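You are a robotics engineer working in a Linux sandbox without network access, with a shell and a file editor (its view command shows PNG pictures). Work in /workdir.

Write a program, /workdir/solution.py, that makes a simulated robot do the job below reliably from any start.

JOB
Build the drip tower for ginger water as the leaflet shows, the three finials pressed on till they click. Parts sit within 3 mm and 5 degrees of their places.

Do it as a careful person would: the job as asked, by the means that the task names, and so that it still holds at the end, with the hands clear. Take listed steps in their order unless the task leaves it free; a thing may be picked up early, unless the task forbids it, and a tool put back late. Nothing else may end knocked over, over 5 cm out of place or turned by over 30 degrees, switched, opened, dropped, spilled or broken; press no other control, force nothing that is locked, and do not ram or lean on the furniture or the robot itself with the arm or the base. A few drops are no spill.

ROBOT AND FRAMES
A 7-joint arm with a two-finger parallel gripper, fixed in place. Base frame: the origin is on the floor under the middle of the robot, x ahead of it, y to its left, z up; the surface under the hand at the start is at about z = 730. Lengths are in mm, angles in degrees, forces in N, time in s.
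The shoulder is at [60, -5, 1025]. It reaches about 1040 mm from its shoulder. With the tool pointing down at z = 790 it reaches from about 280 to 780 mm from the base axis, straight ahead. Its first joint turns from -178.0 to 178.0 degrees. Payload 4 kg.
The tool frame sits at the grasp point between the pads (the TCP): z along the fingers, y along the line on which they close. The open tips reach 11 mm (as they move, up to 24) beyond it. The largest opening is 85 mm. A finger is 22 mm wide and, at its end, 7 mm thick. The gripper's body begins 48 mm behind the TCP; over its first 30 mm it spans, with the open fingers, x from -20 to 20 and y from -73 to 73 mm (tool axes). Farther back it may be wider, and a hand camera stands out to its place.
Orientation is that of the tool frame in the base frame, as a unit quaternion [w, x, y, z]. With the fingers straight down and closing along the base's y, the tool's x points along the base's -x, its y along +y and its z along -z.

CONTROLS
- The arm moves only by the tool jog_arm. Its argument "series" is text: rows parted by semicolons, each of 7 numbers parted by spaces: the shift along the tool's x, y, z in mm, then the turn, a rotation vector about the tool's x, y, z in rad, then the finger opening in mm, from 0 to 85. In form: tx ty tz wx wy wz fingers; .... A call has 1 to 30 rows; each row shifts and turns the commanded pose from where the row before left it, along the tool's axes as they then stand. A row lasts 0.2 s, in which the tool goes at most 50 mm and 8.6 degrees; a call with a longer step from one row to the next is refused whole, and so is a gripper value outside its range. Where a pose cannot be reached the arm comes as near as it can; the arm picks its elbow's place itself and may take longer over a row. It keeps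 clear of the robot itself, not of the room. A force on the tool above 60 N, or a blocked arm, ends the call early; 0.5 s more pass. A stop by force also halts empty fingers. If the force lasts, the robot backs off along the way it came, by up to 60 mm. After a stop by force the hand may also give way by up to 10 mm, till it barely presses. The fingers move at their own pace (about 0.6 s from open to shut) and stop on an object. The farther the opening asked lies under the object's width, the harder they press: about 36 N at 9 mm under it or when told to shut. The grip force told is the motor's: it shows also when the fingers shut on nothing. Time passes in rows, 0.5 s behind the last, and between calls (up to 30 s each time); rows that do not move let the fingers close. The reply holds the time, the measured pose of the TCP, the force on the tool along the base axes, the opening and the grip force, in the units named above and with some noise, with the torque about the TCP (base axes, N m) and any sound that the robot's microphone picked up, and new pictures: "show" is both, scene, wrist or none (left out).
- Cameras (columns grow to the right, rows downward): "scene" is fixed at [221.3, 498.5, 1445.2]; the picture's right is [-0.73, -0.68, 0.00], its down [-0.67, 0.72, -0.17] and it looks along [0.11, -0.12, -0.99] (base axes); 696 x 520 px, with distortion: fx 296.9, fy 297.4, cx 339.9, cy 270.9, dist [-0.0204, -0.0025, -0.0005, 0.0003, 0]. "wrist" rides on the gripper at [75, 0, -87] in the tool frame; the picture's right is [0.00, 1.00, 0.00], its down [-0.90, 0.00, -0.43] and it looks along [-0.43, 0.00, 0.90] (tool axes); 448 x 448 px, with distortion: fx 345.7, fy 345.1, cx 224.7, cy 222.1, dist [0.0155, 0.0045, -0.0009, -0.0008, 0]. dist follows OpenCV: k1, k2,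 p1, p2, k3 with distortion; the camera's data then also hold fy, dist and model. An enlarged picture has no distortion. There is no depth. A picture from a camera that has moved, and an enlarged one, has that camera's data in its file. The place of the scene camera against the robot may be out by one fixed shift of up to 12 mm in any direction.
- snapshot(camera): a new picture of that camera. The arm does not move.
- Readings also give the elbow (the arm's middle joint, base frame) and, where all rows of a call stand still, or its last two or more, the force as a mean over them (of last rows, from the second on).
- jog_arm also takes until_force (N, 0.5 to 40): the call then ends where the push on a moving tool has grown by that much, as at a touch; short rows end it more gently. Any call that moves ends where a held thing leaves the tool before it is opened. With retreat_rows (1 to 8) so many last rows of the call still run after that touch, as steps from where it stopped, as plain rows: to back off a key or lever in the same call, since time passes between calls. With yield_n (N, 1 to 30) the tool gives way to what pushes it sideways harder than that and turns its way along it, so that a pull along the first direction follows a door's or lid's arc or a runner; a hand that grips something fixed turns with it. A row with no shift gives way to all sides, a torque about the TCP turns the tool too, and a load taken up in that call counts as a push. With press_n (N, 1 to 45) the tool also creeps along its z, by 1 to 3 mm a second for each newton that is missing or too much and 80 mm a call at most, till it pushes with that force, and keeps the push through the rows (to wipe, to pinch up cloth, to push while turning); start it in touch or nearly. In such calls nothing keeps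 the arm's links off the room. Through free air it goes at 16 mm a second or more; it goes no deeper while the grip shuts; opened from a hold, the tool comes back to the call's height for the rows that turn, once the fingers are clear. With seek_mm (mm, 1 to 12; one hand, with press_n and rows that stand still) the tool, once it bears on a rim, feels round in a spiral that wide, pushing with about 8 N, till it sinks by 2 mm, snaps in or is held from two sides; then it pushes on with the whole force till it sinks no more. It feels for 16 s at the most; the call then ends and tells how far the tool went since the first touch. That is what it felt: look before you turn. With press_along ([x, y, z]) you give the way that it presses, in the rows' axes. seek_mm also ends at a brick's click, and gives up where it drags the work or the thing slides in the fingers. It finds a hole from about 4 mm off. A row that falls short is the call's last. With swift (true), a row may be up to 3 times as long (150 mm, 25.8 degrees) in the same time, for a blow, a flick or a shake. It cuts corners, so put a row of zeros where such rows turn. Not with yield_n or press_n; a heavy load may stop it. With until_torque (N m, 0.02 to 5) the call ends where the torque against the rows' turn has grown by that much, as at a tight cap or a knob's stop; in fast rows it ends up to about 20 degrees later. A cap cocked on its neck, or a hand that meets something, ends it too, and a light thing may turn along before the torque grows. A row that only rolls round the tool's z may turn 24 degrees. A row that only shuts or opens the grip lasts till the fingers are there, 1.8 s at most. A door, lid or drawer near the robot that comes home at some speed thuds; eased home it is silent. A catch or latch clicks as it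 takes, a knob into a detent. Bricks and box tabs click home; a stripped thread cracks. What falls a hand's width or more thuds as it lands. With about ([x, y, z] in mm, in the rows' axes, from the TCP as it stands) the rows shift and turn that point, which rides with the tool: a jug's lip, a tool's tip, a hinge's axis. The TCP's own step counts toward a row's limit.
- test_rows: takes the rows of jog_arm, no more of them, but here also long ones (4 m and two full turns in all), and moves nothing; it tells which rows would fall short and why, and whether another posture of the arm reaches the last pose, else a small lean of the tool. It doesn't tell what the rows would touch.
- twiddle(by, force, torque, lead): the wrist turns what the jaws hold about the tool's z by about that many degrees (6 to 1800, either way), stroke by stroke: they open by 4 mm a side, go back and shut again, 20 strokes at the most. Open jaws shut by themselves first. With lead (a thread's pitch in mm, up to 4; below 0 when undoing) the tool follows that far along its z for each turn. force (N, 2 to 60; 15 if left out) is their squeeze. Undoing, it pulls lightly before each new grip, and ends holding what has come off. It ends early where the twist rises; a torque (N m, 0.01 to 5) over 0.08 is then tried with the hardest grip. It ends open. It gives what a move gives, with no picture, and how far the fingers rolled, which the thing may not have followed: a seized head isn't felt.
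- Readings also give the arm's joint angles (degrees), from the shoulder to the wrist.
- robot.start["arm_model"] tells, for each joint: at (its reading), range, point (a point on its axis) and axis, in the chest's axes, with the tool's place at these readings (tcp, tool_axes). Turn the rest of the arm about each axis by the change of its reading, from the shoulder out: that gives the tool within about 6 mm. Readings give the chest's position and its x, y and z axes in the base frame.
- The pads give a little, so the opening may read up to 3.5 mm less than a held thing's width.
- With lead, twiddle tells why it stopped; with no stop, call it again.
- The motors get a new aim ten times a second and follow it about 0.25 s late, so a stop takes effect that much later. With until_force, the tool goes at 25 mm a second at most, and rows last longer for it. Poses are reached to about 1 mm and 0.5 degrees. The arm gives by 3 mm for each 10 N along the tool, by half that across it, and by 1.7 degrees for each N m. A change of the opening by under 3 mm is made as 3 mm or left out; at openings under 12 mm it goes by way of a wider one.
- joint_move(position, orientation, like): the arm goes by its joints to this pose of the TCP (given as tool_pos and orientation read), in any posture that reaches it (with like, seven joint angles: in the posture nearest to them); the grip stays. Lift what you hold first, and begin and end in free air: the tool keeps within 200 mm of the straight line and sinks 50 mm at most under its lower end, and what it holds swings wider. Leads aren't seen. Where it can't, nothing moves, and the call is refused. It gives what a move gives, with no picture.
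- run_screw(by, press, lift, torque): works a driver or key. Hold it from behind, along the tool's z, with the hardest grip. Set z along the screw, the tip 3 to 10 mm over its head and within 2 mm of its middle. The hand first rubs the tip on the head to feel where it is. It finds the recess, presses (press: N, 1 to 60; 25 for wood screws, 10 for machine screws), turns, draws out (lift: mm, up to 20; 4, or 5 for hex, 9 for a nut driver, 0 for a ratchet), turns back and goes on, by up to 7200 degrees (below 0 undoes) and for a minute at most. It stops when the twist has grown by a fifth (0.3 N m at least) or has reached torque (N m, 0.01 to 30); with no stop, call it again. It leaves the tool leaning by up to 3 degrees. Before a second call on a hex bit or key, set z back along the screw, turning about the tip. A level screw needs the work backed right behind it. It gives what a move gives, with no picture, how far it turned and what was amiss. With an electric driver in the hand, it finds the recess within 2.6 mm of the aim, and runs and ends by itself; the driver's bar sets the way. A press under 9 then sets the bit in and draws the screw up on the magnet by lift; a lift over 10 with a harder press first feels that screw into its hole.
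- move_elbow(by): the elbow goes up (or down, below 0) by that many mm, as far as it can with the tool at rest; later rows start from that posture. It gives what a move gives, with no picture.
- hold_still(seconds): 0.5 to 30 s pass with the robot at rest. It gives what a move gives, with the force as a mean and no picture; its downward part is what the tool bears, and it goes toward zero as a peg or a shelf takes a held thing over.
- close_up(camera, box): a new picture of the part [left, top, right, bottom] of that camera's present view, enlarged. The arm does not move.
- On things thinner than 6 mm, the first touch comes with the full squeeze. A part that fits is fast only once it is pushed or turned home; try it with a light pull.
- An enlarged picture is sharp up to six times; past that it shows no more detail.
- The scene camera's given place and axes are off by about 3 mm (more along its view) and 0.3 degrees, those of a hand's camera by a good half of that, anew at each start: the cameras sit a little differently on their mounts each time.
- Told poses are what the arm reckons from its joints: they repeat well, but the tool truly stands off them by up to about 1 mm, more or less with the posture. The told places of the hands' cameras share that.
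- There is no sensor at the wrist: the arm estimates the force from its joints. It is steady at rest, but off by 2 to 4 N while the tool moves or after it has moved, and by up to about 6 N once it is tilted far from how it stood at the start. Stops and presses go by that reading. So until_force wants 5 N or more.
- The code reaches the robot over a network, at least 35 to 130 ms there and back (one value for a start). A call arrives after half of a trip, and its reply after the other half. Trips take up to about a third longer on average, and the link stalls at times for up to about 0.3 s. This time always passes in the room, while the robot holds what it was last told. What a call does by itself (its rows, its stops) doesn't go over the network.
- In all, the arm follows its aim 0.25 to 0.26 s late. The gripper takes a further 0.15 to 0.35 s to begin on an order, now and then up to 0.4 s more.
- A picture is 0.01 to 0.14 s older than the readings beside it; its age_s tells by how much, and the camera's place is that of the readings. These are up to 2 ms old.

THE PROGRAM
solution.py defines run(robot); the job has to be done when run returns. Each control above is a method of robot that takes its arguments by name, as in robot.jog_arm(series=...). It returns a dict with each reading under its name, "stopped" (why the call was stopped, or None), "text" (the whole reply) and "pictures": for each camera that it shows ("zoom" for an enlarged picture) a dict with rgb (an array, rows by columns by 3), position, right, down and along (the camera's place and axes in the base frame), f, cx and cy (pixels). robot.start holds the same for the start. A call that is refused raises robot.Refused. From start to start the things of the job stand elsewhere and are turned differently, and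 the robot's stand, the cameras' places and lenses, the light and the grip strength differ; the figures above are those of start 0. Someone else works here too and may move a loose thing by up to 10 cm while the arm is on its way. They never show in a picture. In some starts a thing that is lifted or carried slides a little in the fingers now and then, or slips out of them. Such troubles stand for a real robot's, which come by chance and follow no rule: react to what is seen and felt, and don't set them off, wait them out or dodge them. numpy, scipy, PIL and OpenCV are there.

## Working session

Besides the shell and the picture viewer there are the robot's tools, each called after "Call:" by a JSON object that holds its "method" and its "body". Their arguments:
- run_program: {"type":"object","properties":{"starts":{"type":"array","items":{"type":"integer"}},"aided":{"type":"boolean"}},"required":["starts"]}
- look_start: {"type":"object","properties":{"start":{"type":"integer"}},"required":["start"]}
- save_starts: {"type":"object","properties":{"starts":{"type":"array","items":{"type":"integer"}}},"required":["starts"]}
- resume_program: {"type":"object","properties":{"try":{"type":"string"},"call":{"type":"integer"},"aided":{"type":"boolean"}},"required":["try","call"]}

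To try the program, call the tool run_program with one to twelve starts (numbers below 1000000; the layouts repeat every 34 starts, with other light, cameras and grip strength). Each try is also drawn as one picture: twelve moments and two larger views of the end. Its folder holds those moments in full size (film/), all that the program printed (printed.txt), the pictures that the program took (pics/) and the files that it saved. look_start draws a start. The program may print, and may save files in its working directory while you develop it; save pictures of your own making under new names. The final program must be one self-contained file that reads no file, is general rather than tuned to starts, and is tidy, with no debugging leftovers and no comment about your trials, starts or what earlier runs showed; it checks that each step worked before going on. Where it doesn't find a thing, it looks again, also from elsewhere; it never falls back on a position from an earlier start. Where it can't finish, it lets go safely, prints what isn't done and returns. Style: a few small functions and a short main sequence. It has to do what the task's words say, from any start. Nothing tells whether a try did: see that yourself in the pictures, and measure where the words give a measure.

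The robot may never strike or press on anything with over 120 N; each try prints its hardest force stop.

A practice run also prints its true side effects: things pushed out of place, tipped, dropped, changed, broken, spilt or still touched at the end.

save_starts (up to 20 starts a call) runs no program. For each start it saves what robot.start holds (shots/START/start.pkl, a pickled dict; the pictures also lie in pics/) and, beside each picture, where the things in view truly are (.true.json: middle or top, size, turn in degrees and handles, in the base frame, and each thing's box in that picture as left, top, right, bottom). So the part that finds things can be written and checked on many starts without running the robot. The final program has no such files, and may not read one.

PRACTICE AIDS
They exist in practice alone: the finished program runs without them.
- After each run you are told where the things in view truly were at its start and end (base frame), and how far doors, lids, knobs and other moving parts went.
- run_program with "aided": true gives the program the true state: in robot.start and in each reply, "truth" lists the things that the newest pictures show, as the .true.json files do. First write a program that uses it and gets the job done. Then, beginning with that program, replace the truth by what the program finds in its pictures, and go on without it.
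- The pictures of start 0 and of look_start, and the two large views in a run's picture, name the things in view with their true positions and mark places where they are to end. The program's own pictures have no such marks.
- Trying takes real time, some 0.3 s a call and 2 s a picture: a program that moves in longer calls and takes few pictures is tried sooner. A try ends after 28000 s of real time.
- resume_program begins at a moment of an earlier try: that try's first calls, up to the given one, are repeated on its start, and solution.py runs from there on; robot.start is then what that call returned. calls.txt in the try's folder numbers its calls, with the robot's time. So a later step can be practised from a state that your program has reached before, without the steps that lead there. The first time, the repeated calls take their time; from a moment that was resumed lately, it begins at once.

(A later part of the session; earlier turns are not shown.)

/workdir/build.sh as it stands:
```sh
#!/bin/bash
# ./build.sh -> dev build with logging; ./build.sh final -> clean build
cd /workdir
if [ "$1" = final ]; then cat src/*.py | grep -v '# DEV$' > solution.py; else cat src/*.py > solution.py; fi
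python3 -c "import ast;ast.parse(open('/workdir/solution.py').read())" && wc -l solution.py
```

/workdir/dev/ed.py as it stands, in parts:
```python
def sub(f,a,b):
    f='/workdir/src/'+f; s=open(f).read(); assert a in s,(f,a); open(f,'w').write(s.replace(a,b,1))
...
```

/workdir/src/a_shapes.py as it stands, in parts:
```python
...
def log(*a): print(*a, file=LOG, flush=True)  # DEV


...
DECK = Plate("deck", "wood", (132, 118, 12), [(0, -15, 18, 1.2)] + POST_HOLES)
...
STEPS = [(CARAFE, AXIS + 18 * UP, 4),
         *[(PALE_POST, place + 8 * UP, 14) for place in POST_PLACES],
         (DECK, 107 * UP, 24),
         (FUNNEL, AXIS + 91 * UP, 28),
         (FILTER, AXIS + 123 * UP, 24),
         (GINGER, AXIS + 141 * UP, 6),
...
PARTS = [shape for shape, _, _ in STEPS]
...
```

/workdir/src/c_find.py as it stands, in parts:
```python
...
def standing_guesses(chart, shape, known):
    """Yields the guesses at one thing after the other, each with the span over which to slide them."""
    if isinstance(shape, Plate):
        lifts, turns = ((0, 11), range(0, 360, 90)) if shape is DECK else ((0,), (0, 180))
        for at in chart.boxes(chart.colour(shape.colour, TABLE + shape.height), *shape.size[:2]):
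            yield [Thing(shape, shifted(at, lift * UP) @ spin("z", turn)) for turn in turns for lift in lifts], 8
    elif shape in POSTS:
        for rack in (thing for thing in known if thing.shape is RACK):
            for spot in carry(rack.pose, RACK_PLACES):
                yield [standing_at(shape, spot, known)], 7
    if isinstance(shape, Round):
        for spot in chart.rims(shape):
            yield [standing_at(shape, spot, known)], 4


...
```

```bash
cd /workdir && cat src/e_arm.py src/f_bench.py
```

```text
# ---------------------------------------------------------------- moving the arm

class Arm:
    """The robot, with the pose it was last sent to (aim) and the pose it reads (at)."""

    def __init__(self, robot):
        self.robot, self.opening, self.snaps = robot, 85, 0
        self.note(robot.start)
        self.aim = self.at

    def note(self, reply):
        self.reply = reply
        self.snaps += any(sound in str(reply.get("heard")) for sound in ("snap", "click"))
        log("  HEARD", reply["heard"], reply["time"]) if reply.get("heard") else 0  # DEV
        self.at = pose(reply["tool_pos"], Rotation.from_quat(np.roll(reply["orientation"], -1)).as_matrix())

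    def send(self, rows, **options):
        series = ";".join(" ".join(f"{value:.5f}" for value in (*row, self.opening)) for row in rows)
        self.note(self.robot.jog_arm(series=series, **options))

    def jog(self, way, step=35, **options):
        """Moves through the poses in straight lines; returns whether it came to the end."""
        rows = []
        for goal in way:
            change = inverse(self.aim) @ goal
            turn = Rotation.from_matrix(change[:3, :3]).as_rotvec()
            count = int(max(np.linalg.norm(change[:3, 3]) / step, np.linalg.norm(turn) / 0.13)) + 1
            rows += [np.r_[Rotation.from_rotvec(-turn * row / count).apply(change[:3, 3]), turn] / count for row in range(count)]
            self.aim = goal
        for first in range(0, len(rows), 30):
            self.send(rows[first:first + 30], **options)
            if self.reply["stopped"]:
                break
        arrived = not self.reply["stopped"] and np.linalg.norm(self.at[:3, 3] - self.aim[:3, 3]) < 6
        if not arrived:
            self.aim = self.at
        return arrived

    def settle(self, tool):
        """Takes up the elbow-up posture at a pose in free air; returns whether it could."""
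        try:
            self.note(self.robot.joint_move(position=tool[:3, 3].tolist(), like=joints_for(tool).tolist(),
                                            orientation=np.roll(Rotation.from_matrix(tool[:3, :3]).as_quat(), 1).tolist()))
        except self.robot.Refused:
            return False
        self.aim = self.at if self.reply["stopped"] else tool
        return not self.reply["stopped"]

    def fingers(self, opening):
        """Sets the opening and returns the width that the fingers come to."""
        self.opening = opening
        self.send(np.zeros((1, 6)))
        return self.reply["width"]


# ---------------------------------------------------------------- keeping track of the table

ROUND_SHAPES = [shape for shape in STOCK if isinstance(shape, Round)]
SIDE_VIEWS = ((15, -70), (15, 70), (35, 0))  # lean and roll of the tool
POSSIBLE, LIKELY, CLEAR, SURE = 0.2, 0.3, 0.42, 0.5  # likenesses


def facing(point, lean, roll, distance):
    """The tool pointing at a point from a distance, leaning away from the shoulder and rolled about its own axis."""
    return pose(point) @ spin("ZYZ", bearing(point - SHOULDER) + 180, 180 + lean, roll) @ pose(-distance * UP)


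class Held(Thing):
    """A part between the pads, with its pose in the tool's frame."""

    def __init__(self, part, tool, hold, width):
        super().__init__(part.shape, inverse(tool) @ part.pose)
        self.origin, self.hold, self.width = part, hold, width
        if part.shape is not DECK:
            self.pose = shifted(self.pose, -self.middle * [0, 1, 0])

    def as_held(self):
        hold = copy(self.hold)
        hold.tool = inverse(self.pose)
        return hold


class Bench:
    """The arm with its camera, and the things known to be on the table."""

    def __init__(self, robot):
        self.robot, self.arm = robot, Arm(robot)
        self.tint = self.correction = self.table = None
        self.offsets = []  # of the camera's told place from where the tool's readings put it
        self.loose, self.tower = [], []  # the leaflet comes first in loose, the base in tower
        self.held, self.last_seen = None, {}
        self.spots, self.duds = [], []  # places that are clear, and places that only looked like a part
        self.drift = np.zeros(3)  # of the last seat from where the base puts it
        first = self.view(self.noted(robot.start["pictures"]["wrist"]))
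        self.lens, self.mount, self.frame = first.lens, inverse(self.arm.at) @ first.told, np.array(first.free.shape[::-1])

    @property
    def things(self):
        return self.tower + self.loose

    def others(self, part):
        return [thing for thing in self.things if thing is not part]

    def forget(self, thing):
        self.loose.remove(thing)
        self.last_seen[thing.shape] = thing.middle

    def noted(self, picture):
        self.offsets.append(picture["position"] - carry(self.arm.at, CAMERA))
        return picture, self.arm.at, self.arm.reply["width"]

    def shot(self, point=None, span=None):
        """A picture from the hand, enlarged round a point if one is given, with the tool's pose and opening."""
        if point is None:
            return self.noted(self.robot.snapshot(camera="wrist")["pictures"]["wrist"])
        seen = self.lens @ carry(inverse(self.arm.at @ self.mount), point)
        half = int(np.clip(span * self.lens[0, 0] / seen[2], self.frame.min() / 10, self.frame.min() / 2 - 1))
        middle = np.clip(seen[:2] / seen[2], half, self.frame - half - 1).astype(int)
        return self.noted(self.robot.close_up(camera="wrist", box=np.r_[middle - half, middle + half].tolist())["pictures"]["zoom"])

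    def view(self, shot):
        return View(*shot, self.tint, np.median(self.offsets, axis=0), self.correction)

    def look(self, point=None, span=None):
        return self.view(self.shot(point, span))

    def riding(self):
        """Points all over the hand and what it holds, in the tool's frame."""
        points = hand_points(round(self.arm.reply["width"]))
        return points if self.held is None else np.vstack([points, carry(self.held.pose, self.held.shape.hull())])

    def move(self, way, **options):
        arrived = self.arm.jog(way, **options)
        log("  move", arrived, self.arm.at[:3, 3], self.arm.reply["stopped"], self.arm.reply["contact_force"], self.arm.reply["width"], self.arm.reply["time"]) if not arrived and "until_force" not in options else 0  # DEV
        if self.held is not None and (self.arm.reply["width"] < self.held.width - 5 or "left the tool" in str(self.arm.reply["stopped"])):
            shape, self.held = self.held.shape, None
            self.last_seen[shape] = self.arm.at[:3, 3]
            raise Trouble(f"the {shape.name} slipped out of the fingers")
        return arrived

    def travel(self, goal):
        up, across, down = way_between(self.arm.aim, goal, self.riding(), self.things)
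        arrived = self.move(up[1:] + across[1:])
        if not (self.arm.settle(down[0]) or arrived) or not self.move(down[1:]):
            raise Trouble("the arm was held up on its way")

    def can_stand(self, tool):
        return clearance([tool], self.riding(), self.things) > 25

    def inspect(self, point, span, angles):
        """Enlarged pictures of a point from several (lean, roll) of the tool."""
        views = []
        for lean, roll in angles:
            tools = (facing(point, lean + more, roll, distance) for more in (0, 10, 20, 30) for distance in (190, 260, 330))
            tool = next((tool for tool in tools if tool[2, 3] > TABLE + 200 and self.can_stand(tool)), None)
            if tool is not None:
                self.travel(tool)
                views.append(self.look(point, span))
        return views

    def overview(self, offset):
        """Pictures of the whole table from two arcs above it."""
        shots = []
        self.arm.fingers(85)
        for radius, bearings in ((400, np.linspace(80, -58, 7)), (660, np.linspace(-62, 78, 9))):
            for angle in bearings + offset:
                spot = SHOULDER * [1, 1, 0] + carry(spin("z", angle), [radius, 0, 0])
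                tools = (facing(spot + height * UP, 20, 0, 0) for height in (1070, 1130, 1190))
                tool = next(filter(self.can_stand, tools), None)
                if tool is not None:
                    self.travel(tool) if self.things or not self.arm.settle(tool) else None
                    shots.append(self.shot())
        return shots

    def calibrate(self, base):
        """Finds how the camera really sits on the hand, from how the base seems to shift as the hand turns round it."""
        views = self.inspect(base.middle, 105, ((5, -120), (5, 0), (5, 120), (20, 60), (20, -60)))
        seen = []
        for view in views:
            fit = base.moved(slide([view], [base], 10)[0])
            move, support = refine([view], [fit], [5, 5, 5, 1, 1, 2])
            seen += [(view.told, carry(inverse(view.told) @ move @ fit.pose, BASE.hull()))] * int(support > 0.35)
        if len(seen) < 4:
            raise Trouble("the base is not where it was")

        def parts(guess):
            return twist(guess[:6] * [2, 2, 2, 0.003, 0.003, 0.003]), base.pose @ pose([*guess[6:8], 0]) @ spin("z", guess[8])

        def misfit(guess):
            correction, place = parts(guess)
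            errors = [carry(told @ correction, points) - carry(place, BASE.hull()) for told, points in seen]
            return np.r_[np.ravel(errors) / (0.3 * np.sqrt(len(errors[0]))), guess[:6]]

        fit = least_squares(misfit, np.zeros(9))
        log("calibrate", fit.x * [2, 2, 2, .3, .3, .3, 1, 1, 1], "cost %.1f" % fit.cost, len(seen))  # DEV
        self.correction, base.pose = parts(fit.x)

    def has_room(self, thing, among):
        return beyond_table(self.table, thing.middle) < 10 and not any(overlap(thing, other) for other in among)

    def find(self, views, chart, shapes, least):
        """Adds the missing things of these shapes that plainly stand on the table; returns the doubtful ones.

        A finial is always doubtful: from afar it looks the same on its head, and much like the lid's knob.
        """
        fits = []
        for shape in (shape for shape in shapes if missing(shape, self.things)):
            guesses = (entry for entry in standing_guesses(chart, shape, self.things) if self.has_room(entry[0][0], self.things))
            count = 12 if shape in POSTS else STOCK[shape] + 3
            fits += [best_fit(views, *entry, self.things) for entry in islice(guesses, count)]
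        log("found", *("%s %.2f %s|" % (t.shape.name, s, t.pose[:3, 3].round()) for s, t in fits if t in likeliest(fits, self.things, least)))  # DEV
        self.loose += likeliest([fit for fit in fits if fit[1].shape is not FINIAL], self.things, least)
        return [thing for score, thing in sorted(fits, key=lambda fit: -fit[0]) if score > POSSIBLE]

    def identify(self, guess):
        """Looks closely at a doubtful thing, and adds it if it proves to be a missing one, upright or fallen."""
        if not missing(guess.shape, self.things) or not self.has_room(guess, self.things):
            return
        views = self.inspect(guess.middle, guess.shape.reach + 30, SIDE_VIEWS)
        shapes = [shape for shape in ROUND_SHAPES if missing(shape, self.things)]
        fits = [best_fit(views, [standing_at(shape, guess.middle, self.things)], 15, self.things) for shape in shapes]
        sure = [thing.shape for thing in likeliest(fits, self.things, SURE)]
        at = pose(guess.middle) @ spin("z", bearing(guess.pose[:, 2]))
        for shape in (shape for shape in shapes if not sure or shape is sure[0] is FINIAL):
            fits += [best_fit(views, guesses, 20, self.things) for guesses in fallen_guesses(shape, at)]
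        log("  identify", guess.shape.name, guess.middle, *("%s %.2f %s t%.0f|" % (t.shape.name, s, t.middle.round(), slant(t.pose)) for s, t in sorted(fits, key=lambda f: -f[0])[:4])); [dev_look(self, v, "identify", guess) for v in views[:3]]  # DEV
        found = likeliest([fit for fit in fits if fit[1].shape.colour != "glass" or fit[0] > CLEAR], self.things, LIKELY)
        self.loose += found[:1]
        if not likeliest(fits, self.things, LIKELY):
            self.duds.append(guess.middle)

    def find_fallen(self, views, shape):
        """Looks into the patches of the shape's colour that no known thing accounts for, first near where it was last seen."""
        patches = Chart([view.without(self.things, self.table) for view in views]).patches(shape)
        guesses = [fallen_guesses(shape, at)[0][0] for at in islice(patches, 40)]
        near = [guess for guess in guesses if apart(guess.middle, self.last_seen.get(shape, SHOULDER)) < 140]
        for group, count in ((near, 2), (guesses, 3)):
            fresh = (guess for guess in group if self.has_room(guess, self.things) and all(apart(guess.middle, dud) > 20 for dud in self.duds))
            for guess in islice(fresh, count):
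                self.identify(guess)

    def still_there(self, views, thing, least):
        views = best_views(views, thing.middle)
        return bool(views) and likeness(views, thing, self.things) > least

    def top_plate(self):
        return [thing for thing in self.tower if isinstance(thing.shape, Plate)][-1]

    def locate_tower(self, views, chart):
        """Finds the tower by its highest plate, which at first is the base."""
        plate = self.top_plate() if self.tower else Thing(BASE, pose(TABLE * UP))
        height = plate.pose[2, 3]
        places = chart.boxes(chart.colour(plate.shape.colour, height + plate.shape.height), *plate.shape.size[:2])
        guesses = ([Thing(plate.shape, shifted(at, (height - TABLE) * UP) @ turn) for turn in TURNS[::6]] for at in places)
        fits = [best_fit(views, group, 8, self.loose) for group in islice((group for group in guesses if self.has_room(group[0], self.loose[:1])), 4)]
        score, seen = max(fits, key=lambda fit: fit[0], default=(0, None))
        log("base %.2f" % score)  # DEV
        if score < LIKELY:
            raise Trouble("the base is not to be seen")
        level = pose([*seen.pose[:2, 3], height]) @ spin("z", bearing(seen.pose[:, 0]))
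        self.tower = [thing.moved(level @ inverse(plate.pose)) for thing in self.tower or [plate]]

    def survey(self, offset):
        """Looks over the whole table, forgets what is no longer where it was, and finds what is missing."""
        shots = self.overview(offset)
        self.tint = table_tint([shot[0] for shot in shots])
        views = [self.view(shot) for shot in shots]
        coarse = Chart(views, 1400, 4.0)
        if self.table is None:
            self.table, self.loose = coarse.table_edges(), [coarse.leaflet()]
        if self.correction is None or not self.still_there(views, self.top_plate(), LIKELY):
            self.locate_tower(views, coarse)
        if self.correction is None:
            self.calibrate(self.tower[0])
            for view in views:
                view.camera = view.told @ self.correction
        for thing in [thing for thing in self.loose[1:] if not self.still_there(views, thing, SURE)]:
            self.forget(thing)
        self.spots = coarse.clear_spots()
        self.find(views, coarse, [DECK, RACK], LIKELY)
        for thing in self.find(views, Chart(views), ROUND_SHAPES, SURE):
            self.identify(thing)
        for shape in ROUND_SHAPES:
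            if missing(shape, self.things):
                self.find_fallen(views, shape)
```

```bash
cd /workdir && cat src/g_build.py src/h_dev.py
```

```text
# ---------------------------------------------------------------- picking up

PICK_RISE, PLACE_RISE, HOVER = 100, 70, 25


def at_release(seat):
    return Thing(seat.shape, shifted(seat.pose, DROPS.get(seat.shape, 0) * UP))


def plan_transfer(parts, seat, things, holds, limit=40, avoid=()):
    """The easiest way to bring one of the parts to the seat: its cost, and the part, hold and tool pose for picking it up."""
    best, around = (limit, None), [thing for thing in things if thing not in parts]
    for hold in holds:
        spent = hold.cost + best_tool(hold, at_release(seat), around, PLACE_RISE, best[0] - hold.cost)[0]
        for part in parts:
            cost, tool = best_tool(hold, part, [thing for thing in things if thing is not part], PICK_RISE, best[0] - spent, avoid)
            if tool is not None:
                best = spent + cost, (part, hold, tool)
    log("plan cost %.1f" % best[0]) if avoid != () else 0  # DEV
    return best


def resting_places(bench, part):
    """The part at the clear spots of the table, resting as it does now or a quarter turn nearer to upright."""
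    shape, tilt = part.shape, slant(part.pose)
    rests = [shifted(part.pose, -part.middle * [1, 1, 0])] * int(tilt > 15)
    if tilt > 165:
        rests += shape.lying()
    elif shape not in POSTS and (tilt < 15 or shape.width_at(1) > 20):
        rests.append(pose(TABLE * UP))
    for (spot, room), rest in product(bench.spots, rests):
        for turn in TURNS[::3] if on_its_side(rest) or shape is DECK else TURNS[:1]:
            stop = Thing(shape, pose(spot) @ turn @ rest)
            if room > shape.reach + 5 and gap(carry(stop.pose, shape.hull()) + 10 * UP, bench.others(part)) > 11:
                yield stop


def plan_detour(bench, parts, seat):
    """The easiest way to lay aside a part that cannot reach the seat in one go, or one that hems it in: the stop and the grip."""
    best, onward = (60, None), usable_holds(at_release(seat), bench.tower, PLACE_RISE)
    for part in bench.loose:
        if part in parts or (part.shape in PARTS and min(apart(part.middle, other.middle) for other in parts) < 200
                             and plan_transfer(parts, seat, bench.others(part), onward)[1]):
            first = usable_holds(part, bench.others(part), PICK_RISE)
            for stop in resting_places(bench, part):
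                later = plan_transfer([stop] if part in parts else parts, seat, bench.others(part) + [stop], onward, best[0])[0]
                cost, grip = plan_transfer([part], stop, bench.things, first, best[0] - later)
                best = (later + cost, (stop, grip)) if grip else best
    log("detour cost %.1f" % best[0], best[1] and (best[1][0].shape.name, best[1][0].middle))  # DEV
    return best[1]


def sight(bench, part):
    """Looks at a part at rest and corrects its pose; returns the move that this took."""
    views, others = [bench.look(part.middle, part.shape.reach + 15)], bench.others(part)
    shift = slide(views, [part], 14 if on_its_side(part.pose) else 8, others)[0]
    move, support = refine(views, [part.moved(shift)], freedom_of(part), others)
    log("  sight %.2f" % support, carry(move @ shift, part.middle) - part.middle, "t%.1f" % slant(move @ part.pose)); dev_look(bench, views[0], "sight", part.moved(move @ shift))  # DEV
    if support < LIKELY:
        bench.forget(part)
        raise Trouble(f"the {part.shape.name} is not where it was")
    part.pose = move @ shift @ part.pose
    return move @ shift


def guesses_in_hand(view, tool, part):
    """Where a held part may have gone to, each with its freedom along the tool's axes, a reach for its edges and a bonus.

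    A slim or clear part hardly shows its distance from the camera, so that it is rather taken to have stayed or slid straight down.
    """
    pitch = 0 if part.shape is FINIAL else 4
    freedom = [3, 3, 3, 3, 4, 4] if part.shape is DECK else [3, 0.3, 3, 0.3, pitch + 0.1, 0.3]
    turned = [part.moved(tool @ spin("y", angle) @ inverse(tool)) for angle in range(-10 * pitch, 10 * pitch + 1, 5)]
    shift, _, slid = max(((*slide([view], [guess], 25, axes=tool[:3, [0, 2]].T), guess) for guess in turned), key=lambda entry: entry[1])
    guesses = [(part, freedom, 2, 0.05), (slid.moved(shift), freedom, 2, 0)]
    if part.shape is DECK:
        guesses += [(part.moved(tool @ spin("z", yaw) @ inverse(tool)), freedom, 6, 0) for yaw in (-9, 0, 9)]
    if part.shape.radius < 20 or part.shape.colour == "glass":
        sunk = part.moved(slide([view], [part], 25, axes=UP[None])[0])
        guesses += [(part, [0.3] * 3 + [0.1] * 3, 2, 0.2), (sunk, [0.3] * 3 + [0.1] * 3, 2, 0.15)]
    return guesses


def check_hold(bench):
    """Measures how the part sits between the pads."""
    held, tool, fits = bench.held, bench.arm.at, []
    view = bench.look(carry(tool, held.middle), held.shape.reach + 15)
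    for part, freedom, reach, bonus in guesses_in_hand(view, tool, held.moved(tool)):
        for reach in (reach, 2):
            move, support = refine([view], [part], freedom, axes=tool[:3, :3], reach=reach)
            part = part.moved(move)
        fits.append((support + bonus, support, inverse(tool) @ part.pose))
    _, support, seen = max(fits, key=lambda fit: fit[0])
    change = seen @ inverse(held.pose); log("  hold", "#%d" % np.argmax([f[0] for f in fits]), *("%.2f" % f[1] for f in fits), carry(change, held.middle) - held.middle, np.degrees(Rotation.from_matrix(change[:3, :3]).as_rotvec()), "foot", seen[:3, 3] - held.pose[:3, 3], "w", bench.arm.reply["width"]); dev_look(bench, view, "hold", Thing(held.shape, seen))  # DEV
    if support < POSSIBLE:
        raise Trouble(f"the {held.shape.name} cannot be made out between the fingers")
    held.pose = seen


def pick_up(bench, part, hold, tool):
    log("pick", part.shape.name, part.middle, "tilt %.0f lean %.0f" % (180 - slant(tool), 180 - slant(hold.tool)), hold.tool[:3, 3])  # DEV
    arm, part.pose = bench.arm, tool @ inverse(hold.tool)
    arm.fingers(hold.opening)
    bench.travel(shifted(tool, PICK_RISE * UP))
    above = carry(part.pose, part.shape.hull())[:, 2].max() + 10 - carry(tool, hand_points(hold.opening))[:, 2].min()
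    for rise in (above, 0):
        tool = sight(bench, part) @ tool
        if not bench.move([shifted(tool, (arm.aim[2, 3] - tool[2, 3]) * UP), shifted(tool, rise * UP)], step=5, until_force=9):
            raise Trouble(f"the fingers met something by the {part.shape.name}")
    if np.linalg.norm(carry(sight(bench, part), tool[:3, 3]) - tool[:3, 3]) > 4:
        raise Trouble(f"the {part.shape.name} shifted between the fingers")
    width = arm.fingers(0)
    log("  width", width, hold.width, arm.at[:3, 3] - tool[:3, 3])  # DEV
    if abs(width - hold.width) > 4:
        arm.fingers(hold.opening)
        raise Trouble(f"the fingers did not close on the {part.shape.name}")
    bench.forget(part)
    bench.held = Held(part, arm.at, hold, width)
    bench.move([shifted(arm.aim, 20 * UP)], step=7)
    bench.move([shifted(tool, PICK_RISE * UP)], step=20)
    check_hold(bench)


# ---------------------------------------------------------------- setting down

PROBES = [(0, 0, 0)] + [carry(spin("z", angle + side), [radius, 0, 0])
                        for radius, angles in ((1.8, (0, 60, 120)), (3.6, (0, 30, 150, 60, 120, 90)))
                        for angle in angles for side in (0, 180)]


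def bring_over(bench, seat, depth):
    """Carries the held part to just over its seat, turned as suits the hand."""
    held = bench.held
    tool = best_tool(held.as_held(), at_release(seat), bench.things, PLACE_RISE, spare=0.5)[1]
    if tool is None:
        raise Trouble(f"the {seat.shape.name} cannot be set down as it is held")
    seat.pose = shifted(tool @ held.pose, -DROPS.get(seat.shape, 0) * UP)
    bench.travel(shifted(tool, PLACE_RISE * UP))
    check_hold(bench)
    bench.move([shifted(seat.pose @ inverse(held.pose), (depth + HOVER) * UP)], step=10)


def check_seat(bench, seat, depth):
    """Measures where the seat is by the parts that make it up, or by the whole tower if they are hidden, and moves both to match."""
    near = [thing for thing in bench.tower if thing.distance(carry(seat.pose, seat.shape.hull())).min() < 25]
    for mates, span in ((near, 55), (bench.tower, 120)):
        view, others = bench.look(seat.pose[:3, 3] + depth * UP, span), bench.things + [bench.held.moved(bench.arm.at)]
        move, support = refine([view], mates, [1.5, 1.5, 0.01, 0.01, 0.01, 0.01], others)
        log("  seat %.2f" % support, move[:3, 3], "drift", bench.drift + move[:3, 3]); dev_look(bench, view, "seat", [t.moved(move) for t in mates])  # DEV
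        if support > POSSIBLE:
            bench.drift = (bench.drift + carry(move, seat.middle) - seat.middle) * (bench.tower[0] not in near)
            for thing in bench.tower + [seat]:
                thing.pose = move @ thing.pose
            return
    raise Trouble("the tower is not where it was")


def centred(bench, seat):
    """The seat, moved within its play towards where the base puts it, so that the stack does not creep sideways."""
    play = 0 if seat.shape in (*POSTS, DECK, FINIAL) else 0.9
    return Thing(seat.shape, shifted(seat.pose, -unit(bench.drift) * min(np.linalg.norm(bench.drift), play)))


def lower(bench, goal, depth, drop=0):
    """Lowers the tool gently till it bears on something, or down to the drop; returns how far short of the goal it is held."""
    arm, foot = bench.arm, np.zeros(3) if bench.held is None else bench.held.pose[:3, 3]
    for height, step in ((depth + 4, 5), (depth - 5, 1), (3, 2.5), (-20, 1)):
        height, start = max(height, drop or height), arm.aim[2, 3] - goal[2, 3]
        if start > height + 0.1 and not bench.move([shifted(goal, height * UP)], step=step, until_force=8):
            log("  in", arm.at[:3, 3] - goal[:3, 3], arm.reply["contact_force"], "" if arm.reply["stopped"] else "SHORT")  # DEV
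            if apart(arm.at[:3, 3], goal[:3, 3]) > 7:
                raise Trouble("the hand does not get over the seat")
            return arm.at[2, 3] - goal[2, 3]
        if height > depth:
            log("  lag", carry(arm.at, foot) - carry(arm.aim, foot))  # DEV
            goal = shifted(goal, (carry(arm.aim, foot) - carry(arm.at, foot)) * [1, 1, 0])
            bench.move([shifted(goal, (height - 1) * UP)], until_force=8)
    if not drop:
        raise Trouble("nothing was felt where the seat should be")
    return 0


def set_down(bench, seat, depth, drop=0):
    """Brings the held part into its seat, trying again round about where it comes to rest on the rim, and lets go."""
    for probe in PROBES:
        goal = seat.pose @ inverse(bench.held.pose)
        goal = shifted(goal, carry(spin("z", bearing(goal[:, 0])), probe))
        bench.move([shifted(goal, (depth + HOVER) * UP)], step=10)
        if lower(bench, goal, depth, drop) < min(0.6 * depth, 7):
            opening, bench.held = bench.held.hold.opening, None
            bench.arm.fingers(opening)
            bench.move([shifted(bench.arm.aim, PLACE_RISE * UP)], step=10)
            return
        bench.move([shifted(bench.arm.aim, HOVER * UP)], step=10)
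        check_hold(bench)
    raise Trouble(f"the {seat.shape.name} does not go into its seat")


def lay_aside(bench, stop, depth):
    bring_over(bench, stop, depth)
    set_down(bench, stop, depth)
    bench.loose.append(stop)


def put_back(bench):
    """Returns the held part to where it was taken from."""
    origin = bench.held.origin
    bench.travel(shifted(origin.pose @ inverse(bench.held.pose), PLACE_RISE * UP))
    set_down(bench, origin, 30)


def press_home(bench, finial):
    """Presses a finial down with the lowest edge of the shut finger tips, harder and harder till it snaps on."""
    arm, snaps, top = bench.arm, bench.arm.snaps, finial.pose[:3, 3] + FINIAL.height * UP
    goals = (facing(top, lean, 0, tip_reach(0)) @ pose([min(lean, 11), 0, 0]) for lean in range(0, 64, 4))
    goal = next((goal for goal in goals if joints_for(shifted(goal, 2 * HOVER * UP), 4) is not None), None)
    if goal is None:
        raise Trouble("the finial is out of reach")
    arm.fingers(0)
    bench.travel(shifted(goal, 2 * HOVER * UP))
    lower(bench, goal, 3)
    start = arm.aim
    for push in range(3, 61, 3):
        if arm.snaps > snaps or arm.reply["contact_force"][2] > 50 or np.linalg.norm(arm.at[:3, 3] - start[:3, 3]) > 6:
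            break
        arm.send([np.r_[-1.5 * start[2, :3], 0, 0, 0]] * 2)
        arm.aim = shifted(start, -push * UP)
    log("  pressed %.0f" % (180 - slant(goal)), arm.at[:3, 3] - goal[:3, 3], "%.1f" % (arm.at[2, 3] - arm.aim[2, 3]), arm.reply["contact_force"], arm.snaps > snaps)  # DEV
    bench.move([start, shifted(start, 2 * HOVER * UP)], step=10)
    arm.fingers(40)


def shows_seated(bench, view, part):
    move = refine([view], [part], [1.5, 1.5, 1.5, 1.5, 1.5, 1], bench.things)[0]
    score = likeness([view], part.moved(move), bench.things)
    log("  placed %.2f" % score, carry(move, part.middle) - part.middle, "t%.1f" % slant(move), "c%.2f" % colour_share([view], part.moved(move), bench.things)); dev_look(bench, view, "placed", part.moved(move))  # DEV
    return score > LIKELY


def top_shows(bench):
    """Whether a picture shows the tower's last part in its seat, from where the hand is or else from the sides."""
    part = bench.tower[-1]
    span = part.shape.reach + 25
    if np.linalg.norm(bench.arm.at[:3, 3] - part.middle) < 200 and shows_seated(bench, bench.look(part.middle, span), part):
        return True
    return sum(shows_seated(bench, view, part) for view in bench.inspect(part.middle, span, SIDE_VIEWS)) > 1


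# ---------------------------------------------------------------- the job

ATTEMPTS = 8


def seat_for(bench, number):
    shape, place, _ = STEPS[number]
    return Thing(shape, bench.tower[0].pose @ pose(place))


def fetch(bench, seat, tried):
    """Picks up a part for the seat with a grip unlike those tried before, by way of a clear spot if need be."""
    for limit in (14, 25, 40, 40):
        parts = [thing for thing in bench.loose if thing.shape is seat.shape]
        if not parts:
            raise Trouble(f"no {seat.shape.name} is to be seen")
        grip = plan_transfer(parts, seat, bench.things, holds_for(seat.shape), limit + 4 * len(tried), tried)[1]
        if grip:
            tried.append(grip[2])
            return pick_up(bench, *grip)
        detour = plan_detour(bench, parts, seat)
        if detour:
            pick_up(bench, *detour[1])
            lay_aside(bench, detour[0], 10)
    raise Trouble(f"no grip on the {seat.shape.name} leaves the hand room")


def install(bench, seat, depth, tried):
    fetch(bench, seat, tried)
    bring_over(bench, seat, depth)
    if seat.shape is not DECK:
        check_seat(bench, seat, depth)
    set_down(bench, centred(bench, seat), depth, DROPS.get(seat.shape, 0))
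    bench.tower.append(seat)


def take_stock(bench, number, attempt):
    """Frees the hand and looks over the table. A part let go at its seat counts as set if it shows there and nowhere else."""
    at_seat = len(bench.tower) > number + 1
    if bench.held is not None:
        put_back(bench)
    elif bench.tower and not at_seat:
        at_seat = apart(bench.arm.at[:3, 3], seat_for(bench, number).middle) < 50
    if at_seat:
        seat = seat_for(bench, number)
        bench.tower[number + 1:] = [Thing(copy(seat.shape), seat.pose)]  # in the hand's way, yet still searched for
    bench.survey(offset=(0, 5, -5, 10)[attempt % 4])
    if at_seat:
        absent, bench.tower[-1].shape = missing(seat.shape, bench.things), seat.shape
        if not (absent and top_shows(bench)):
            bench.tower.pop()


def back_off(bench):
    bench.arm.jog(raised(bench.arm.aim, bench.arm.aim[2, 3] + PLACE_RISE)[1:], step=10)


def carry_out(bench, number):
    """Does one of the leaflet's steps, afresh after each trouble; returns whether the part is in its seat."""
    shape, _, depth = STEPS[number]
    tried, snaps = [], bench.arm.snaps
    for attempt in range(ATTEMPTS):
        try:
            if attempt or not number:
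                take_stock(bench, number, attempt)
            if len(bench.tower) == number + 1:
                install(bench, seat_for(bench, number), depth, tried)
            for _ in range(3):
                if shape is FINIAL and bench.arm.snaps == snaps:
                    press_home(bench, bench.tower[-1])
            if not top_shows(bench):
                raise Trouble(f"the {shape.name} does not show in its seat")
            return True
        except (Trouble, bench.robot.Refused) as trouble:
            print(f"Trouble: {trouble}.")
            log("TROUBLE", trouble, bench.arm.reply["time"], bench.arm.at[:3, 3]); dev_dump()  # DEV
            back_off(bench)
    return False


def empty_hand(bench):
    """Puts a held part back or, failing that, lowers it onto whatever is under it."""
    try:
        put_back(bench)
    except (Trouble, bench.robot.Refused):
        bench.arm.jog([shifted(bench.arm.aim, (TABLE - bench.arm.aim[2, 3]) * UP)], step=5, until_force=8)
        bench.arm.fingers(min(85, bench.arm.reply["width"] + 12))


def run(robot):
    bench, undone = Bench(robot), []
    bench.arm.jog(raised(bench.arm.aim, 1060))
    for number, (shape, _, _) in enumerate(STEPS):
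        log("==", shape.name, bench.arm.reply["time"])  # DEV
        if not carry_out(bench, number):
            undone.append(f"the {shape.name} and the {len(STEPS) - number - 1} parts after it are not in place")
            break
    if bench.arm.snaps < STOCK[FINIAL]:
        undone.append(f"only {bench.arm.snaps} of the finials clicked")
    if bench.held is not None:
        empty_hand(bench)
    back_off(bench)
    print("Not done: " + "; ".join(undone) + "." if undone else "The drip tower is built.")
import pickle, sys  # DEV
run0, LOOKS, DUMPS = run, [], []  # DEV
def dev_dump():  # DEV
    tb, out = sys.exc_info()[2], []  # DEV
    while tb:  # DEV
        out.append((tb.tb_frame.f_code.co_name, {k: flat(v) for k, v in tb.tb_frame.f_locals.items() if flat(v) is not None})); tb = tb.tb_next  # DEV
    pickle.dump(out, open("crash%d.pkl" % len(DUMPS), "wb")); DUMPS.append(1)  # DEV
def run(robot):  # DEV
    try: run0(robot)  # DEV
    except Exception: dev_dump(); raise  # DEV
    finally: pickle.dump(LOOKS, open("looks.pkl", "wb"))  # DEV
def flat(v):  # DEV
    if isinstance(v, Thing): return ("T", v.shape.name, v.pose.copy())  # DEV
    if isinstance(v, Bench): return dict(tower=flat(v.tower), loose=flat(v.loose), aim=v.arm.aim, spots=v.spots, held=flat(v.held))  # DEV
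    if isinstance(v, (list, tuple)): return [flat(x) for x in v]  # DEV
    return v if isinstance(v, (np.ndarray, int, float, str)) else None  # DEV
def dev_look(bench, view, tag, extra=None):  # DEV
    LOOKS.append(dict(tag=tag, lens=view.lens, told=view.told, correction=bench.correction, offset=np.median(bench.offsets, axis=0), at=bench.arm.at, width=bench.arm.reply["width"], tint=bench.tint, extra=flat(extra), time=bench.arm.reply["time"], **flat(bench)))  # DEV
```

```bash
cd /workdir && cp -r src src_bak4 && cat dev/ed.py dev/mkres.py dev/lg.sh dev/st.sh && nproc && free -g
```

```text
def sub(f,a,b):
    f='/workdir/src/'+f; s=open(f).read(); assert a in s,(f,a); open(f,'w').write(s.replace(a,b,1))
def between(f,a,b,new):
    f='/workdir/src/'+f; s=open(f).read(); i=s.index(a); j=s.index(b,i) if b else len(s); open(f,'w').write(s[:i]+new+s[j:])
# mkres.py RUNDIR CRASH [last step] [extra code file]: appends a resume harness to solution.py
from crash import *
import subprocess
d='/workdir/runs/'+sys.argv[1]; C=crash(d,int(sys.argv[2])); B=C['carry_out']['bench']; n=C['carry_out']['number']; l=looks(d)[-1]
last=int(sys.argv[3]) if len(sys.argv)>3 else 20
table=Chart(surveys(d)[0](),1400,4.0).table_edges()
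T=lambda ts:[(t.shape.name,t.pose.tolist()) for t in ts]
subprocess.run(['/workdir/build.sh'])
open('/workdir/solution.py','a').write(f'''
def run0(robot):
    robot.start["pictures"] = robot.snapshot(camera="wrist")["pictures"]
    bench = Bench(robot); SH = {{s.name: s for s in [*STOCK, LEAFLET]}}
    bench.tower, bench.loose = ([Thing(SH[n], np.array(p)) for n, p in ts] for ts in ({T(B['tower'])}, {T(B['loose'])}))
    bench.correction, bench.tint, bench.table = np.array({l['correction'].tolist()}), np.array({l['tint'].tolist()}), np.array({table.tolist()})
    bench.offsets = [np.array({l['offset'].tolist()})] * 500
    bench.arm.opening = round(robot.start["width"])
    back_off(bench); take_stock(bench, {n}, 1)
    for number in range({n}, {last}):
        log("==", STEPS[number][0].name, bench.arm.reply["time"])
        if not carry_out(bench, number): print("failed", number); break
    back_off(bench)
ATTEMPTS = 3
''')
print(n)
#!/bin/bash
# lg.sh START [from] [to] : compact log
d=$(ls -d /workdir/runs/*_start$1 | tail -1)
sed -n "/${2:-.}/,/${3:-NEVER}/p" $d/log.txt | grep -v '^found$' | sed 's/np.float64//g; s/array//g; s/  */ /g; s/-0\. /0 /g' | cut -c1-${W:-170}
#!/bin/bash
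# one line per step: base, seat, drift, lag, in, placed
d=$(ls -d /workdir/runs/*_start$1 | tail -1)
grep calibrate $d/log.txt | head -1
python3 - $d/log.txt "${2:-.}" <<'P'
import re,sys
for blk in open(sys.argv[1]).read().split('== ')[1:]:
    name=blk.split('\n')[0]
    if not re.search(sys.argv[2],name): continue
    def last(p):
        m=re.findall(p,blk); return ' '.join('%.1f'%float(x) for x in m[-1].split()) if m else '-'
    print('%-7s'%name[:7],'sl',last(r"slant (\d+)"),'| base',last(r' base \S+ \[(.*?)\]'),'| drift',last(r'drift \[(.*?)\]')[:-4],'| lag',last(r'lag \[(.*?)\]'),'| in',last(r' in \[(.*?)\]'),'| pl',last(r'placed \S+ \[(.*?)\]'),'SLID'*blk.count('SLID'))
P
2
               total        used        free      shared  buff/cache   available
Mem:               3           0           3           0           0           3
Swap:              0           0           0
```

```bash
cd /workdir/dev && python3 - <<'E'
from ed import *
sub('g_build.py','''undone.append(f"the {shape.name} and the {len(STEPS) - number - 1} parts after it are not in place")''','''undone.append("still to be set are: " + ", ".join(part.name for part in PARTS[number:]))''')
sub('g_build.py','''    for number, (shape, _, _) in enumerate(STEPS):
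        log("==", shape.name, bench.arm.reply["time"])  # DEV''','''    for number in range(len(STEPS)):
        log("==", PARTS[number].name, bench.arm.reply["time"])  # DEV''')
sub('c_find.py','''        lifts, turns = ((0, 11), range(0, 360, 90)) if shape is DECK else ((0,), (0, 180))''','''        lifts, turns = ((0, 11), range(0, 360, 90)) if shape is DECK else ((0,), (0, 180))''')
open('/workdir/src/h_dev.py','a').write('ATTEMPTS = 5  # DEV\n')
E
cd .. && ./build.sh
```

```text
1545 solution.py
```

Call:
{"method": "run_program", "body": {"starts": [10,13,14,15,21,23]}}

```text
start 10: the program ran to its end; ended at 1374 s after 813 calls; force stops 0; side effects: none; picture: runs/033_start10/film.png
truly, at the start (base frame, mm): tower base middle [478.0, -283.0, 741.0], turned -89.0 degrees; pale post middle [322.0, 84.0, 811.0], turned -94.0 degrees; dark post middle [384.0, 79.0, 814.0], turned -94.0 degrees; pale post middle [318.0, 34.0, 811.0], turned -94.0 degrees; dark post middle [380.0, 29.0, 814.0], turned -94.0 degrees; pale post middle [314.0, -16.0, 811.0], turned -94.0 degrees; dark post middle [376.0, -21.0, 814.0], turned -94.0 degrees; tower deck middle [555.0, 170.0, 745.0], turned 150.0 degrees; tower deck middle [581.0, -61.0, 748.0], turned 24.0 degrees; ginger basket middle [368.0, -525.0, 747.0], turned 39.0 degrees; cumin basket middle [286.0, -661.0, 743.0], turned -125.0 degrees; lemon peel basket middle [406.0, -627.0, 743.0], turned -179.0 degrees; carafe middle [413.0, -433.0, 761.0], turned 111.0 degrees; drip funnel middle [306.0, -76.0, 764.0], turned -94.0 degrees; filter disc middle [387.0, -707.0, 738.0], turned 147.0 degrees; drip valve middle [271.0, -307.0, 754.0], turned 34.0 degrees
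truly, at the end (base frame, mm): tower base middle [478.0, -283.0, 741.0], turned -89.0 degrees; pale post middle [432.0, -232.0, 799.0], turned -169.0 degrees; dark post middle [433.0, -232.0, 921.0], turned -169.0 degrees; pale post middle [434.0, -336.0, 799.0], turned -139.0 degrees; dark post middle [435.0, -336.0, 921.0], turned -139.0 degrees; tower deck middle [479.0, -283.0, 977.0], turned -89.0 degrees; tower deck middle [478.0, -283.0, 843.0], turned -89.0 degrees; ginger basket middle [464.0, -284.0, 888.0], turned 69.0 degrees; cumin basket middle [463.0, -283.0, 912.0], turned 131.0 degrees; lemon peel basket middle [463.0, -283.0, 932.0], turned -148.0 degrees; carafe middle [464.0, -284.0, 779.0], turned 126.0 degrees; drip funnel middle [463.0, -283.0, 849.0], turned -109.0 degrees; drip valve middle [464.0, -283.0, 979.0], turned 63.0 degrees; water tank middle [464.0, -283.0, 1026.0], turned -3.0 degrees; tank lid middle [464.0, -283.0, 1071.0], turned 29.0 degrees; finial middle [435.0, -336.0, 994.0], turned 72.0 degrees
Trouble: the cumin basket is not where it was.
The drip tower is built.

start 13: the program ran to its end; ended at 1036 s after 680 calls; force stops 0; side effects: none; picture: runs/033_start13/film.png
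truly, at the start (base frame, mm): tower base middle [516.0, -193.0, 741.0], turned 46.0 degrees; pale post middle [326.0, 128.0, 811.0], turned -95.0 degrees; dark post middle [388.0, 123.0, 814.0], turned -95.0 degrees; pale post middle [322.0, 79.0, 811.0], turned -95.0 degrees; dark post middle [384.0, 73.0, 814.0], turned -95.0 degrees; pale post middle [318.0, 29.0, 811.0], turned -95.0 degrees; dark post middle [379.0, 24.0, 814.0], turned -95.0 degrees; tower deck middle [598.0, 241.0, 747.0], turned 75.0 degrees; tower deck middle [536.0, 44.0, 748.0], turned -93.0 degrees; ginger basket middle [311.0, -165.0, 747.0], turned -36.0 degrees; cumin basket middle [460.0, -436.0, 743.0], turned 37.0 degrees; lemon peel basket middle [577.0, -582.0, 743.0], turned -170.0 degrees; carafe middle [369.0, -631.0, 761.0], turned -107.0 degrees; drip funnel middle [402.0, 288.0, 758.0], turned 142.0 degrees; filter disc middle [550.0, -491.0, 738.0], turned -93.0 degrees; drip valve middle [323.0, -250.0, 754.0], turned 109.0 degrees
truly, at the end (base frame, mm): tower base middle [516.0, -193.0, 741.0], turned 46.0 degrees; pale post middle [484.0, -162.0, 799.0], turned -154.0 degrees; dark post middle [484.0, -161.0, 921.0], turned -154.0 degrees; dark post middle [512.0, -262.0, 921.0], turned -169.0 degrees; pale post middle [585.0, -187.0, 799.0], turned -109.0 degrees; dark post middle [585.0, -187.0, 921.0], turned -109.0 degrees; tower deck middle [517.0, -192.0, 977.0], turned 45.0 degrees; tower deck middle [516.0, -193.0, 843.0], turned 46.0 degrees; ginger basket middle [527.0, -203.0, 888.0], turned -36.0 degrees; cumin basket middle [527.0, -203.0, 912.0], turned 52.0 degrees; lemon peel basket middle [527.0, -203.0, 932.0], turned -155.0 degrees; carafe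 middle [526.0, -203.0, 779.0], turned -77.0 degrees; drip funnel middle [527.0, -203.0, 849.0], turned 67.0 degrees; drip valve middle [527.0, -203.0, 979.0], turned 123.0 degrees; water tank middle [527.0, -202.0, 1026.0], turned 110.0 degrees; tank lid middle [527.0, -202.0, 1071.0], turned -138.0 degrees
The drip tower is built.

start 14: the program ran to its end; ended at 1021 s after 658 calls; force stops 0; side effects: none; picture: runs/033_start14/film.png
truly, at the start (base frame, mm): tower base middle [465.0, 311.0, 741.0], turned -44.0 degrees; pale post middle [151.0, 435.0, 811.0], turned -48.0 degrees; dark post middle [197.0, 476.0, 814.0], turned -48.0 degrees; pale post middle [184.0, 398.0, 811.0], turned -48.0 degrees; dark post middle [230.0, 439.0, 814.0], turned -48.0 degrees; pale post middle [217.0, 360.0, 811.0], turned -48.0 degrees; dark post middle [263.0, 402.0, 814.0], turned -48.0 degrees; tower deck middle [354.0, 662.0, 748.0], turned -108.0 degrees; tower deck middle [473.0, 523.0, 748.0], turned -43.0 degrees; ginger basket middle [741.0, 96.0, 747.0], turned 63.0 degrees; cumin basket middle [477.0, 114.0, 743.0], turned -10.0 degrees; lemon peel basket middle [909.0, 120.0, 743.0], turned 178.0 degrees; carafe middle [607.0, 118.0, 761.0], turned -119.0 degrees; drip funnel middle [170.0, 553.0, 758.0], turned 44.0 degrees; filter disc middle [568.0, 5.0, 738.0], turned -91.0 degrees; drip valve middle [664.0, 282.0, 754.0], turned 130.0 degrees
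truly, at the end (base frame, mm): tower base middle [465.0, 311.0, 741.0], turned -44.0 degrees; dark post middle [497.0, 343.0, 921.0], turned -93.0 degrees; pale post middle [397.0, 315.0, 799.0], turned -92.0 degrees; dark post middle [398.0, 315.0, 921.0], turned -93.0 degrees; tower deck middle [466.0, 311.0, 977.0], turned -44.0 degrees; tower deck middle [466.0, 311.0, 843.0], turned -44.0 degrees; drip funnel middle [455.0, 300.0, 849.0], turned 0.0 degrees; drip valve middle [455.0, 300.0, 979.0], turned 130.0 degrees; water tank middle [455.0, 300.0, 1026.0], turned 112.0 degrees; tank lid middle [456.0, 300.0, 1071.0], turned -21.0 degrees; finial middle [398.0, 315.0, 994.0], turned -20.0 degrees; finial middle [497.0, 343.0, 994.0], turned -6.0 degrees; finial middle [472.0, 243.0, 994.0], turned -37.0 degrees
The drip tower is built.

start 15: the program ran to its end; ended at 1133 s after 734 calls; force stops 0; side effects: none; picture: runs/033_start15/film.png
truly, at the start (base frame, mm): tower base middle [547.0, 157.0, 741.0], turned -41.0 degrees; pale post middle [249.0, 329.0, 811.0], turned -46.0 degrees; dark post middle [293.0, 372.0, 814.0], turned -46.0 degrees; pale post middle [284.0, 293.0, 811.0], turned -46.0 degrees; dark post middle [328.0, 336.0, 814.0], turned -46.0 degrees; pale post middle [319.0, 257.0, 811.0], turned -46.0 degrees; dark post middle [363.0, 300.0, 814.0], turned -46.0 degrees; tower deck middle [532.0, 567.0, 736.0], turned -149.0 degrees; tower deck middle [499.0, 353.0, 748.0], turned -43.0 degrees; ginger basket middle [933.0, 14.0, 747.0], turned -155.0 degrees; cumin basket middle [769.0, 129.0, 743.0], turned 72.0 degrees; lemon peel basket middle [633.0, -204.0, 743.0], turned -1.0 degrees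; carafe middle [530.0, -36.0, 761.0], turned -70.0 degrees; drip funnel middle [463.0, 50.0, 758.0], turned 172.0 degrees; filter disc middle [787.0, 1.0, 738.0], turned -142.0 degrees; drip valve middle [273.0, 152.0, 754.0], turned 31.0 degrees
truly, at the end (base frame, mm): tower base middle [547.0, 157.0, 741.0], turned -41.0 degrees; pale post middle [577.0, 191.0, 799.0], turned -116.0 degrees; pale post middle [479.0, 158.0, 799.0], turned -117.0 degrees; dark post middle [479.0, 158.0, 921.0], turned -117.0 degrees; pale post middle [557.0, 89.0, 799.0], turned -87.0 degrees; dark post middle [558.0, 89.0, 921.0], turned -87.0 degrees; tower deck middle [548.0, 157.0, 977.0], turned -41.0 degrees; tower deck middle [548.0, 157.0, 843.0], turned -41.0 degrees; ginger basket middle [537.0, 145.0, 888.0], turned -151.0 degrees; cumin basket middle [537.0, 146.0, 912.0], turned 76.0 degrees; lemon peel basket middle [537.0, 146.0, 932.0], turned 33.0 degrees; carafe middle [538.0, 145.0, 779.0], turned -56.0 degrees; drip funnel middle [537.0, 146.0, 849.0], turned -169.0 degrees; drip valve middle [537.0, 145.0, 979.0], turned 19.0 degrees; water tank middle [538.0, 146.0, 1026.0], turned 121.0 degrees; tank lid middle [537.0, 146.0, 1071.0], turned 123.0 degrees
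Trouble: the finial is not where it was.
The drip tower is built.

start 21: the program ran to its end; ended at 1112 s after 711 calls; force stops 0; side effects: none; picture: runs/033_start21/film.png
truly, at the start (base frame, mm): tower base middle [549.0, 202.0, 741.0], turned -48.0 degrees; pale post middle [168.0, 317.0, 811.0], turned -33.0 degrees; dark post middle [202.0, 369.0, 814.0], turned -33.0 degrees; pale post middle [210.0, 290.0, 811.0], turned -33.0 degrees; dark post middle [244.0, 342.0, 814.0], turned -33.0 degrees; pale post middle [251.0, 263.0, 811.0], turned -33.0 degrees; dark post middle [285.0, 315.0, 814.0], turned -33.0 degrees; tower deck middle [327.0, 587.0, 746.0], turned -24.0 degrees; tower deck middle [445.0, 413.0, 748.0], turned 133.0 degrees; ginger basket middle [888.0, -90.0, 747.0], turned 62.0 degrees; cumin basket middle [748.0, -208.0, 743.0], turned -106.0 degrees; lemon peel basket middle [752.0, 191.0, 743.0], turned 52.0 degrees; carafe middle [563.0, -12.0, 761.0], turned -82.0 degrees; drip funnel middle [95.0, 422.0, 758.0], turned 45.0 degrees; filter disc middle [597.0, -116.0, 738.0], turned 67.0 degrees; drip valve middle [412.0, 69.0, 754.0], turned 116.0 degrees
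truly, at the end (base frame, mm): tower base middle [549.0, 202.0, 741.0], turned -48.0 degrees; pale post middle [583.0, 232.0, 799.0], turned -111.0 degrees; dark post middle [583.0, 233.0, 921.0], turned -111.0 degrees; pale post middle [481.0, 210.0, 799.0], turned -20.0 degrees; dark post middle [481.0, 210.0, 921.0], turned -21.0 degrees; tower deck middle [550.0, 202.0, 977.0], turned -47.0 degrees; tower deck middle [549.0, 202.0, 843.0], turned -48.0 degrees; ginger basket middle [538.0, 192.0, 888.0], turned 93.0 degrees; cumin basket middle [539.0, 192.0, 912.0], turned -64.0 degrees; lemon peel basket middle [538.0, 192.0, 932.0], turned 68.0 degrees; carafe middle [538.0, 192.0, 779.0], turned -55.0 degrees; drip funnel middle [538.0, 191.0, 849.0], turned -18.0 degrees; drip valve middle [539.0, 192.0, 979.0], turned -134.0 degrees; water tank middle [539.0, 192.0, 1027.0], turned -81.0 degrees; tank lid middle [538.0, 192.0, 1071.0], turned 142.0 degrees; finial middle [553.0, 133.0, 994.0], turned -76.0 degrees
Trouble: the valve slipped out of the fingers.
The drip tower is built.

start 23: the program ran to its end; ended at 1003 s after 663 calls; force stops 0; side effects: none; picture: runs/033_start23/film.png
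truly, at the start (base frame, mm): tower base middle [482.0, 234.0, 741.0], turned -45.0 degrees; pale post middle [126.0, 418.0, 811.0], turned -42.0 degrees; dark post middle [167.0, 464.0, 814.0], turned -42.0 degrees; pale post middle [163.0, 384.0, 811.0], turned -42.0 degrees; dark post middle [205.0, 431.0, 814.0], turned -42.0 degrees; pale post middle [201.0, 351.0, 811.0], turned -42.0 degrees; dark post middle [242.0, 397.0, 814.0], turned -42.0 degrees; tower deck middle [303.0, 637.0, 743.0], turned -61.0 degrees; tower deck middle [427.0, 483.0, 746.0], turned 53.0 degrees; ginger basket middle [730.0, 119.0, 747.0], turned -112.0 degrees; cumin basket middle [710.0, 11.0, 743.0], turned -179.0 degrees; lemon peel basket middle [657.0, -91.0, 743.0], turned -107.0 degrees; carafe middle [880.0, -67.0, 761.0], turned -161.0 degrees; drip funnel middle [283.0, 199.0, 758.0], turned 175.0 degrees; filter disc middle [525.0, -68.0, 738.0], turned 15.0 degrees; drip valve middle [578.0, 77.0, 754.0], turned -23.0 degrees
truly, at the end (base frame, mm): tower base middle [482.0, 234.0, 741.0], turned -45.0 degrees; pale post middle [414.0, 240.0, 799.0], turned -102.0 degrees; dark post middle [415.0, 240.0, 921.0], turned -102.0 degrees; pale post middle [487.0, 166.0, 799.0], turned -102.0 degrees; dark post middle [488.0, 166.0, 921.0], turned -87.0 degrees; tower deck middle [482.0, 235.0, 843.0], turned -46.0 degrees; tower deck middle [483.0, 234.0, 977.0], turned -46.0 degrees; ginger basket middle [471.0, 223.0, 888.0], turned -98.0 degrees; cumin basket middle [471.0, 223.0, 912.0], turned -150.0 degrees; lemon peel basket middle [472.0, 223.0, 932.0], turned -62.0 degrees; carafe middle [472.0, 224.0, 779.0], turned -161.0 degrees; drip funnel middle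 [472.0, 224.0, 849.0], turned 159.0 degrees; drip valve middle [471.0, 224.0, 979.0], turned -8.0 degrees; water tank middle [472.0, 224.0, 1027.0], turned -12.0 degrees; tank lid middle [471.0, 225.0, 1071.0], turned 83.0 degrees; finial middle [515.0, 266.0, 994.0], turned -2.0 degrees
The drip tower is built.
```

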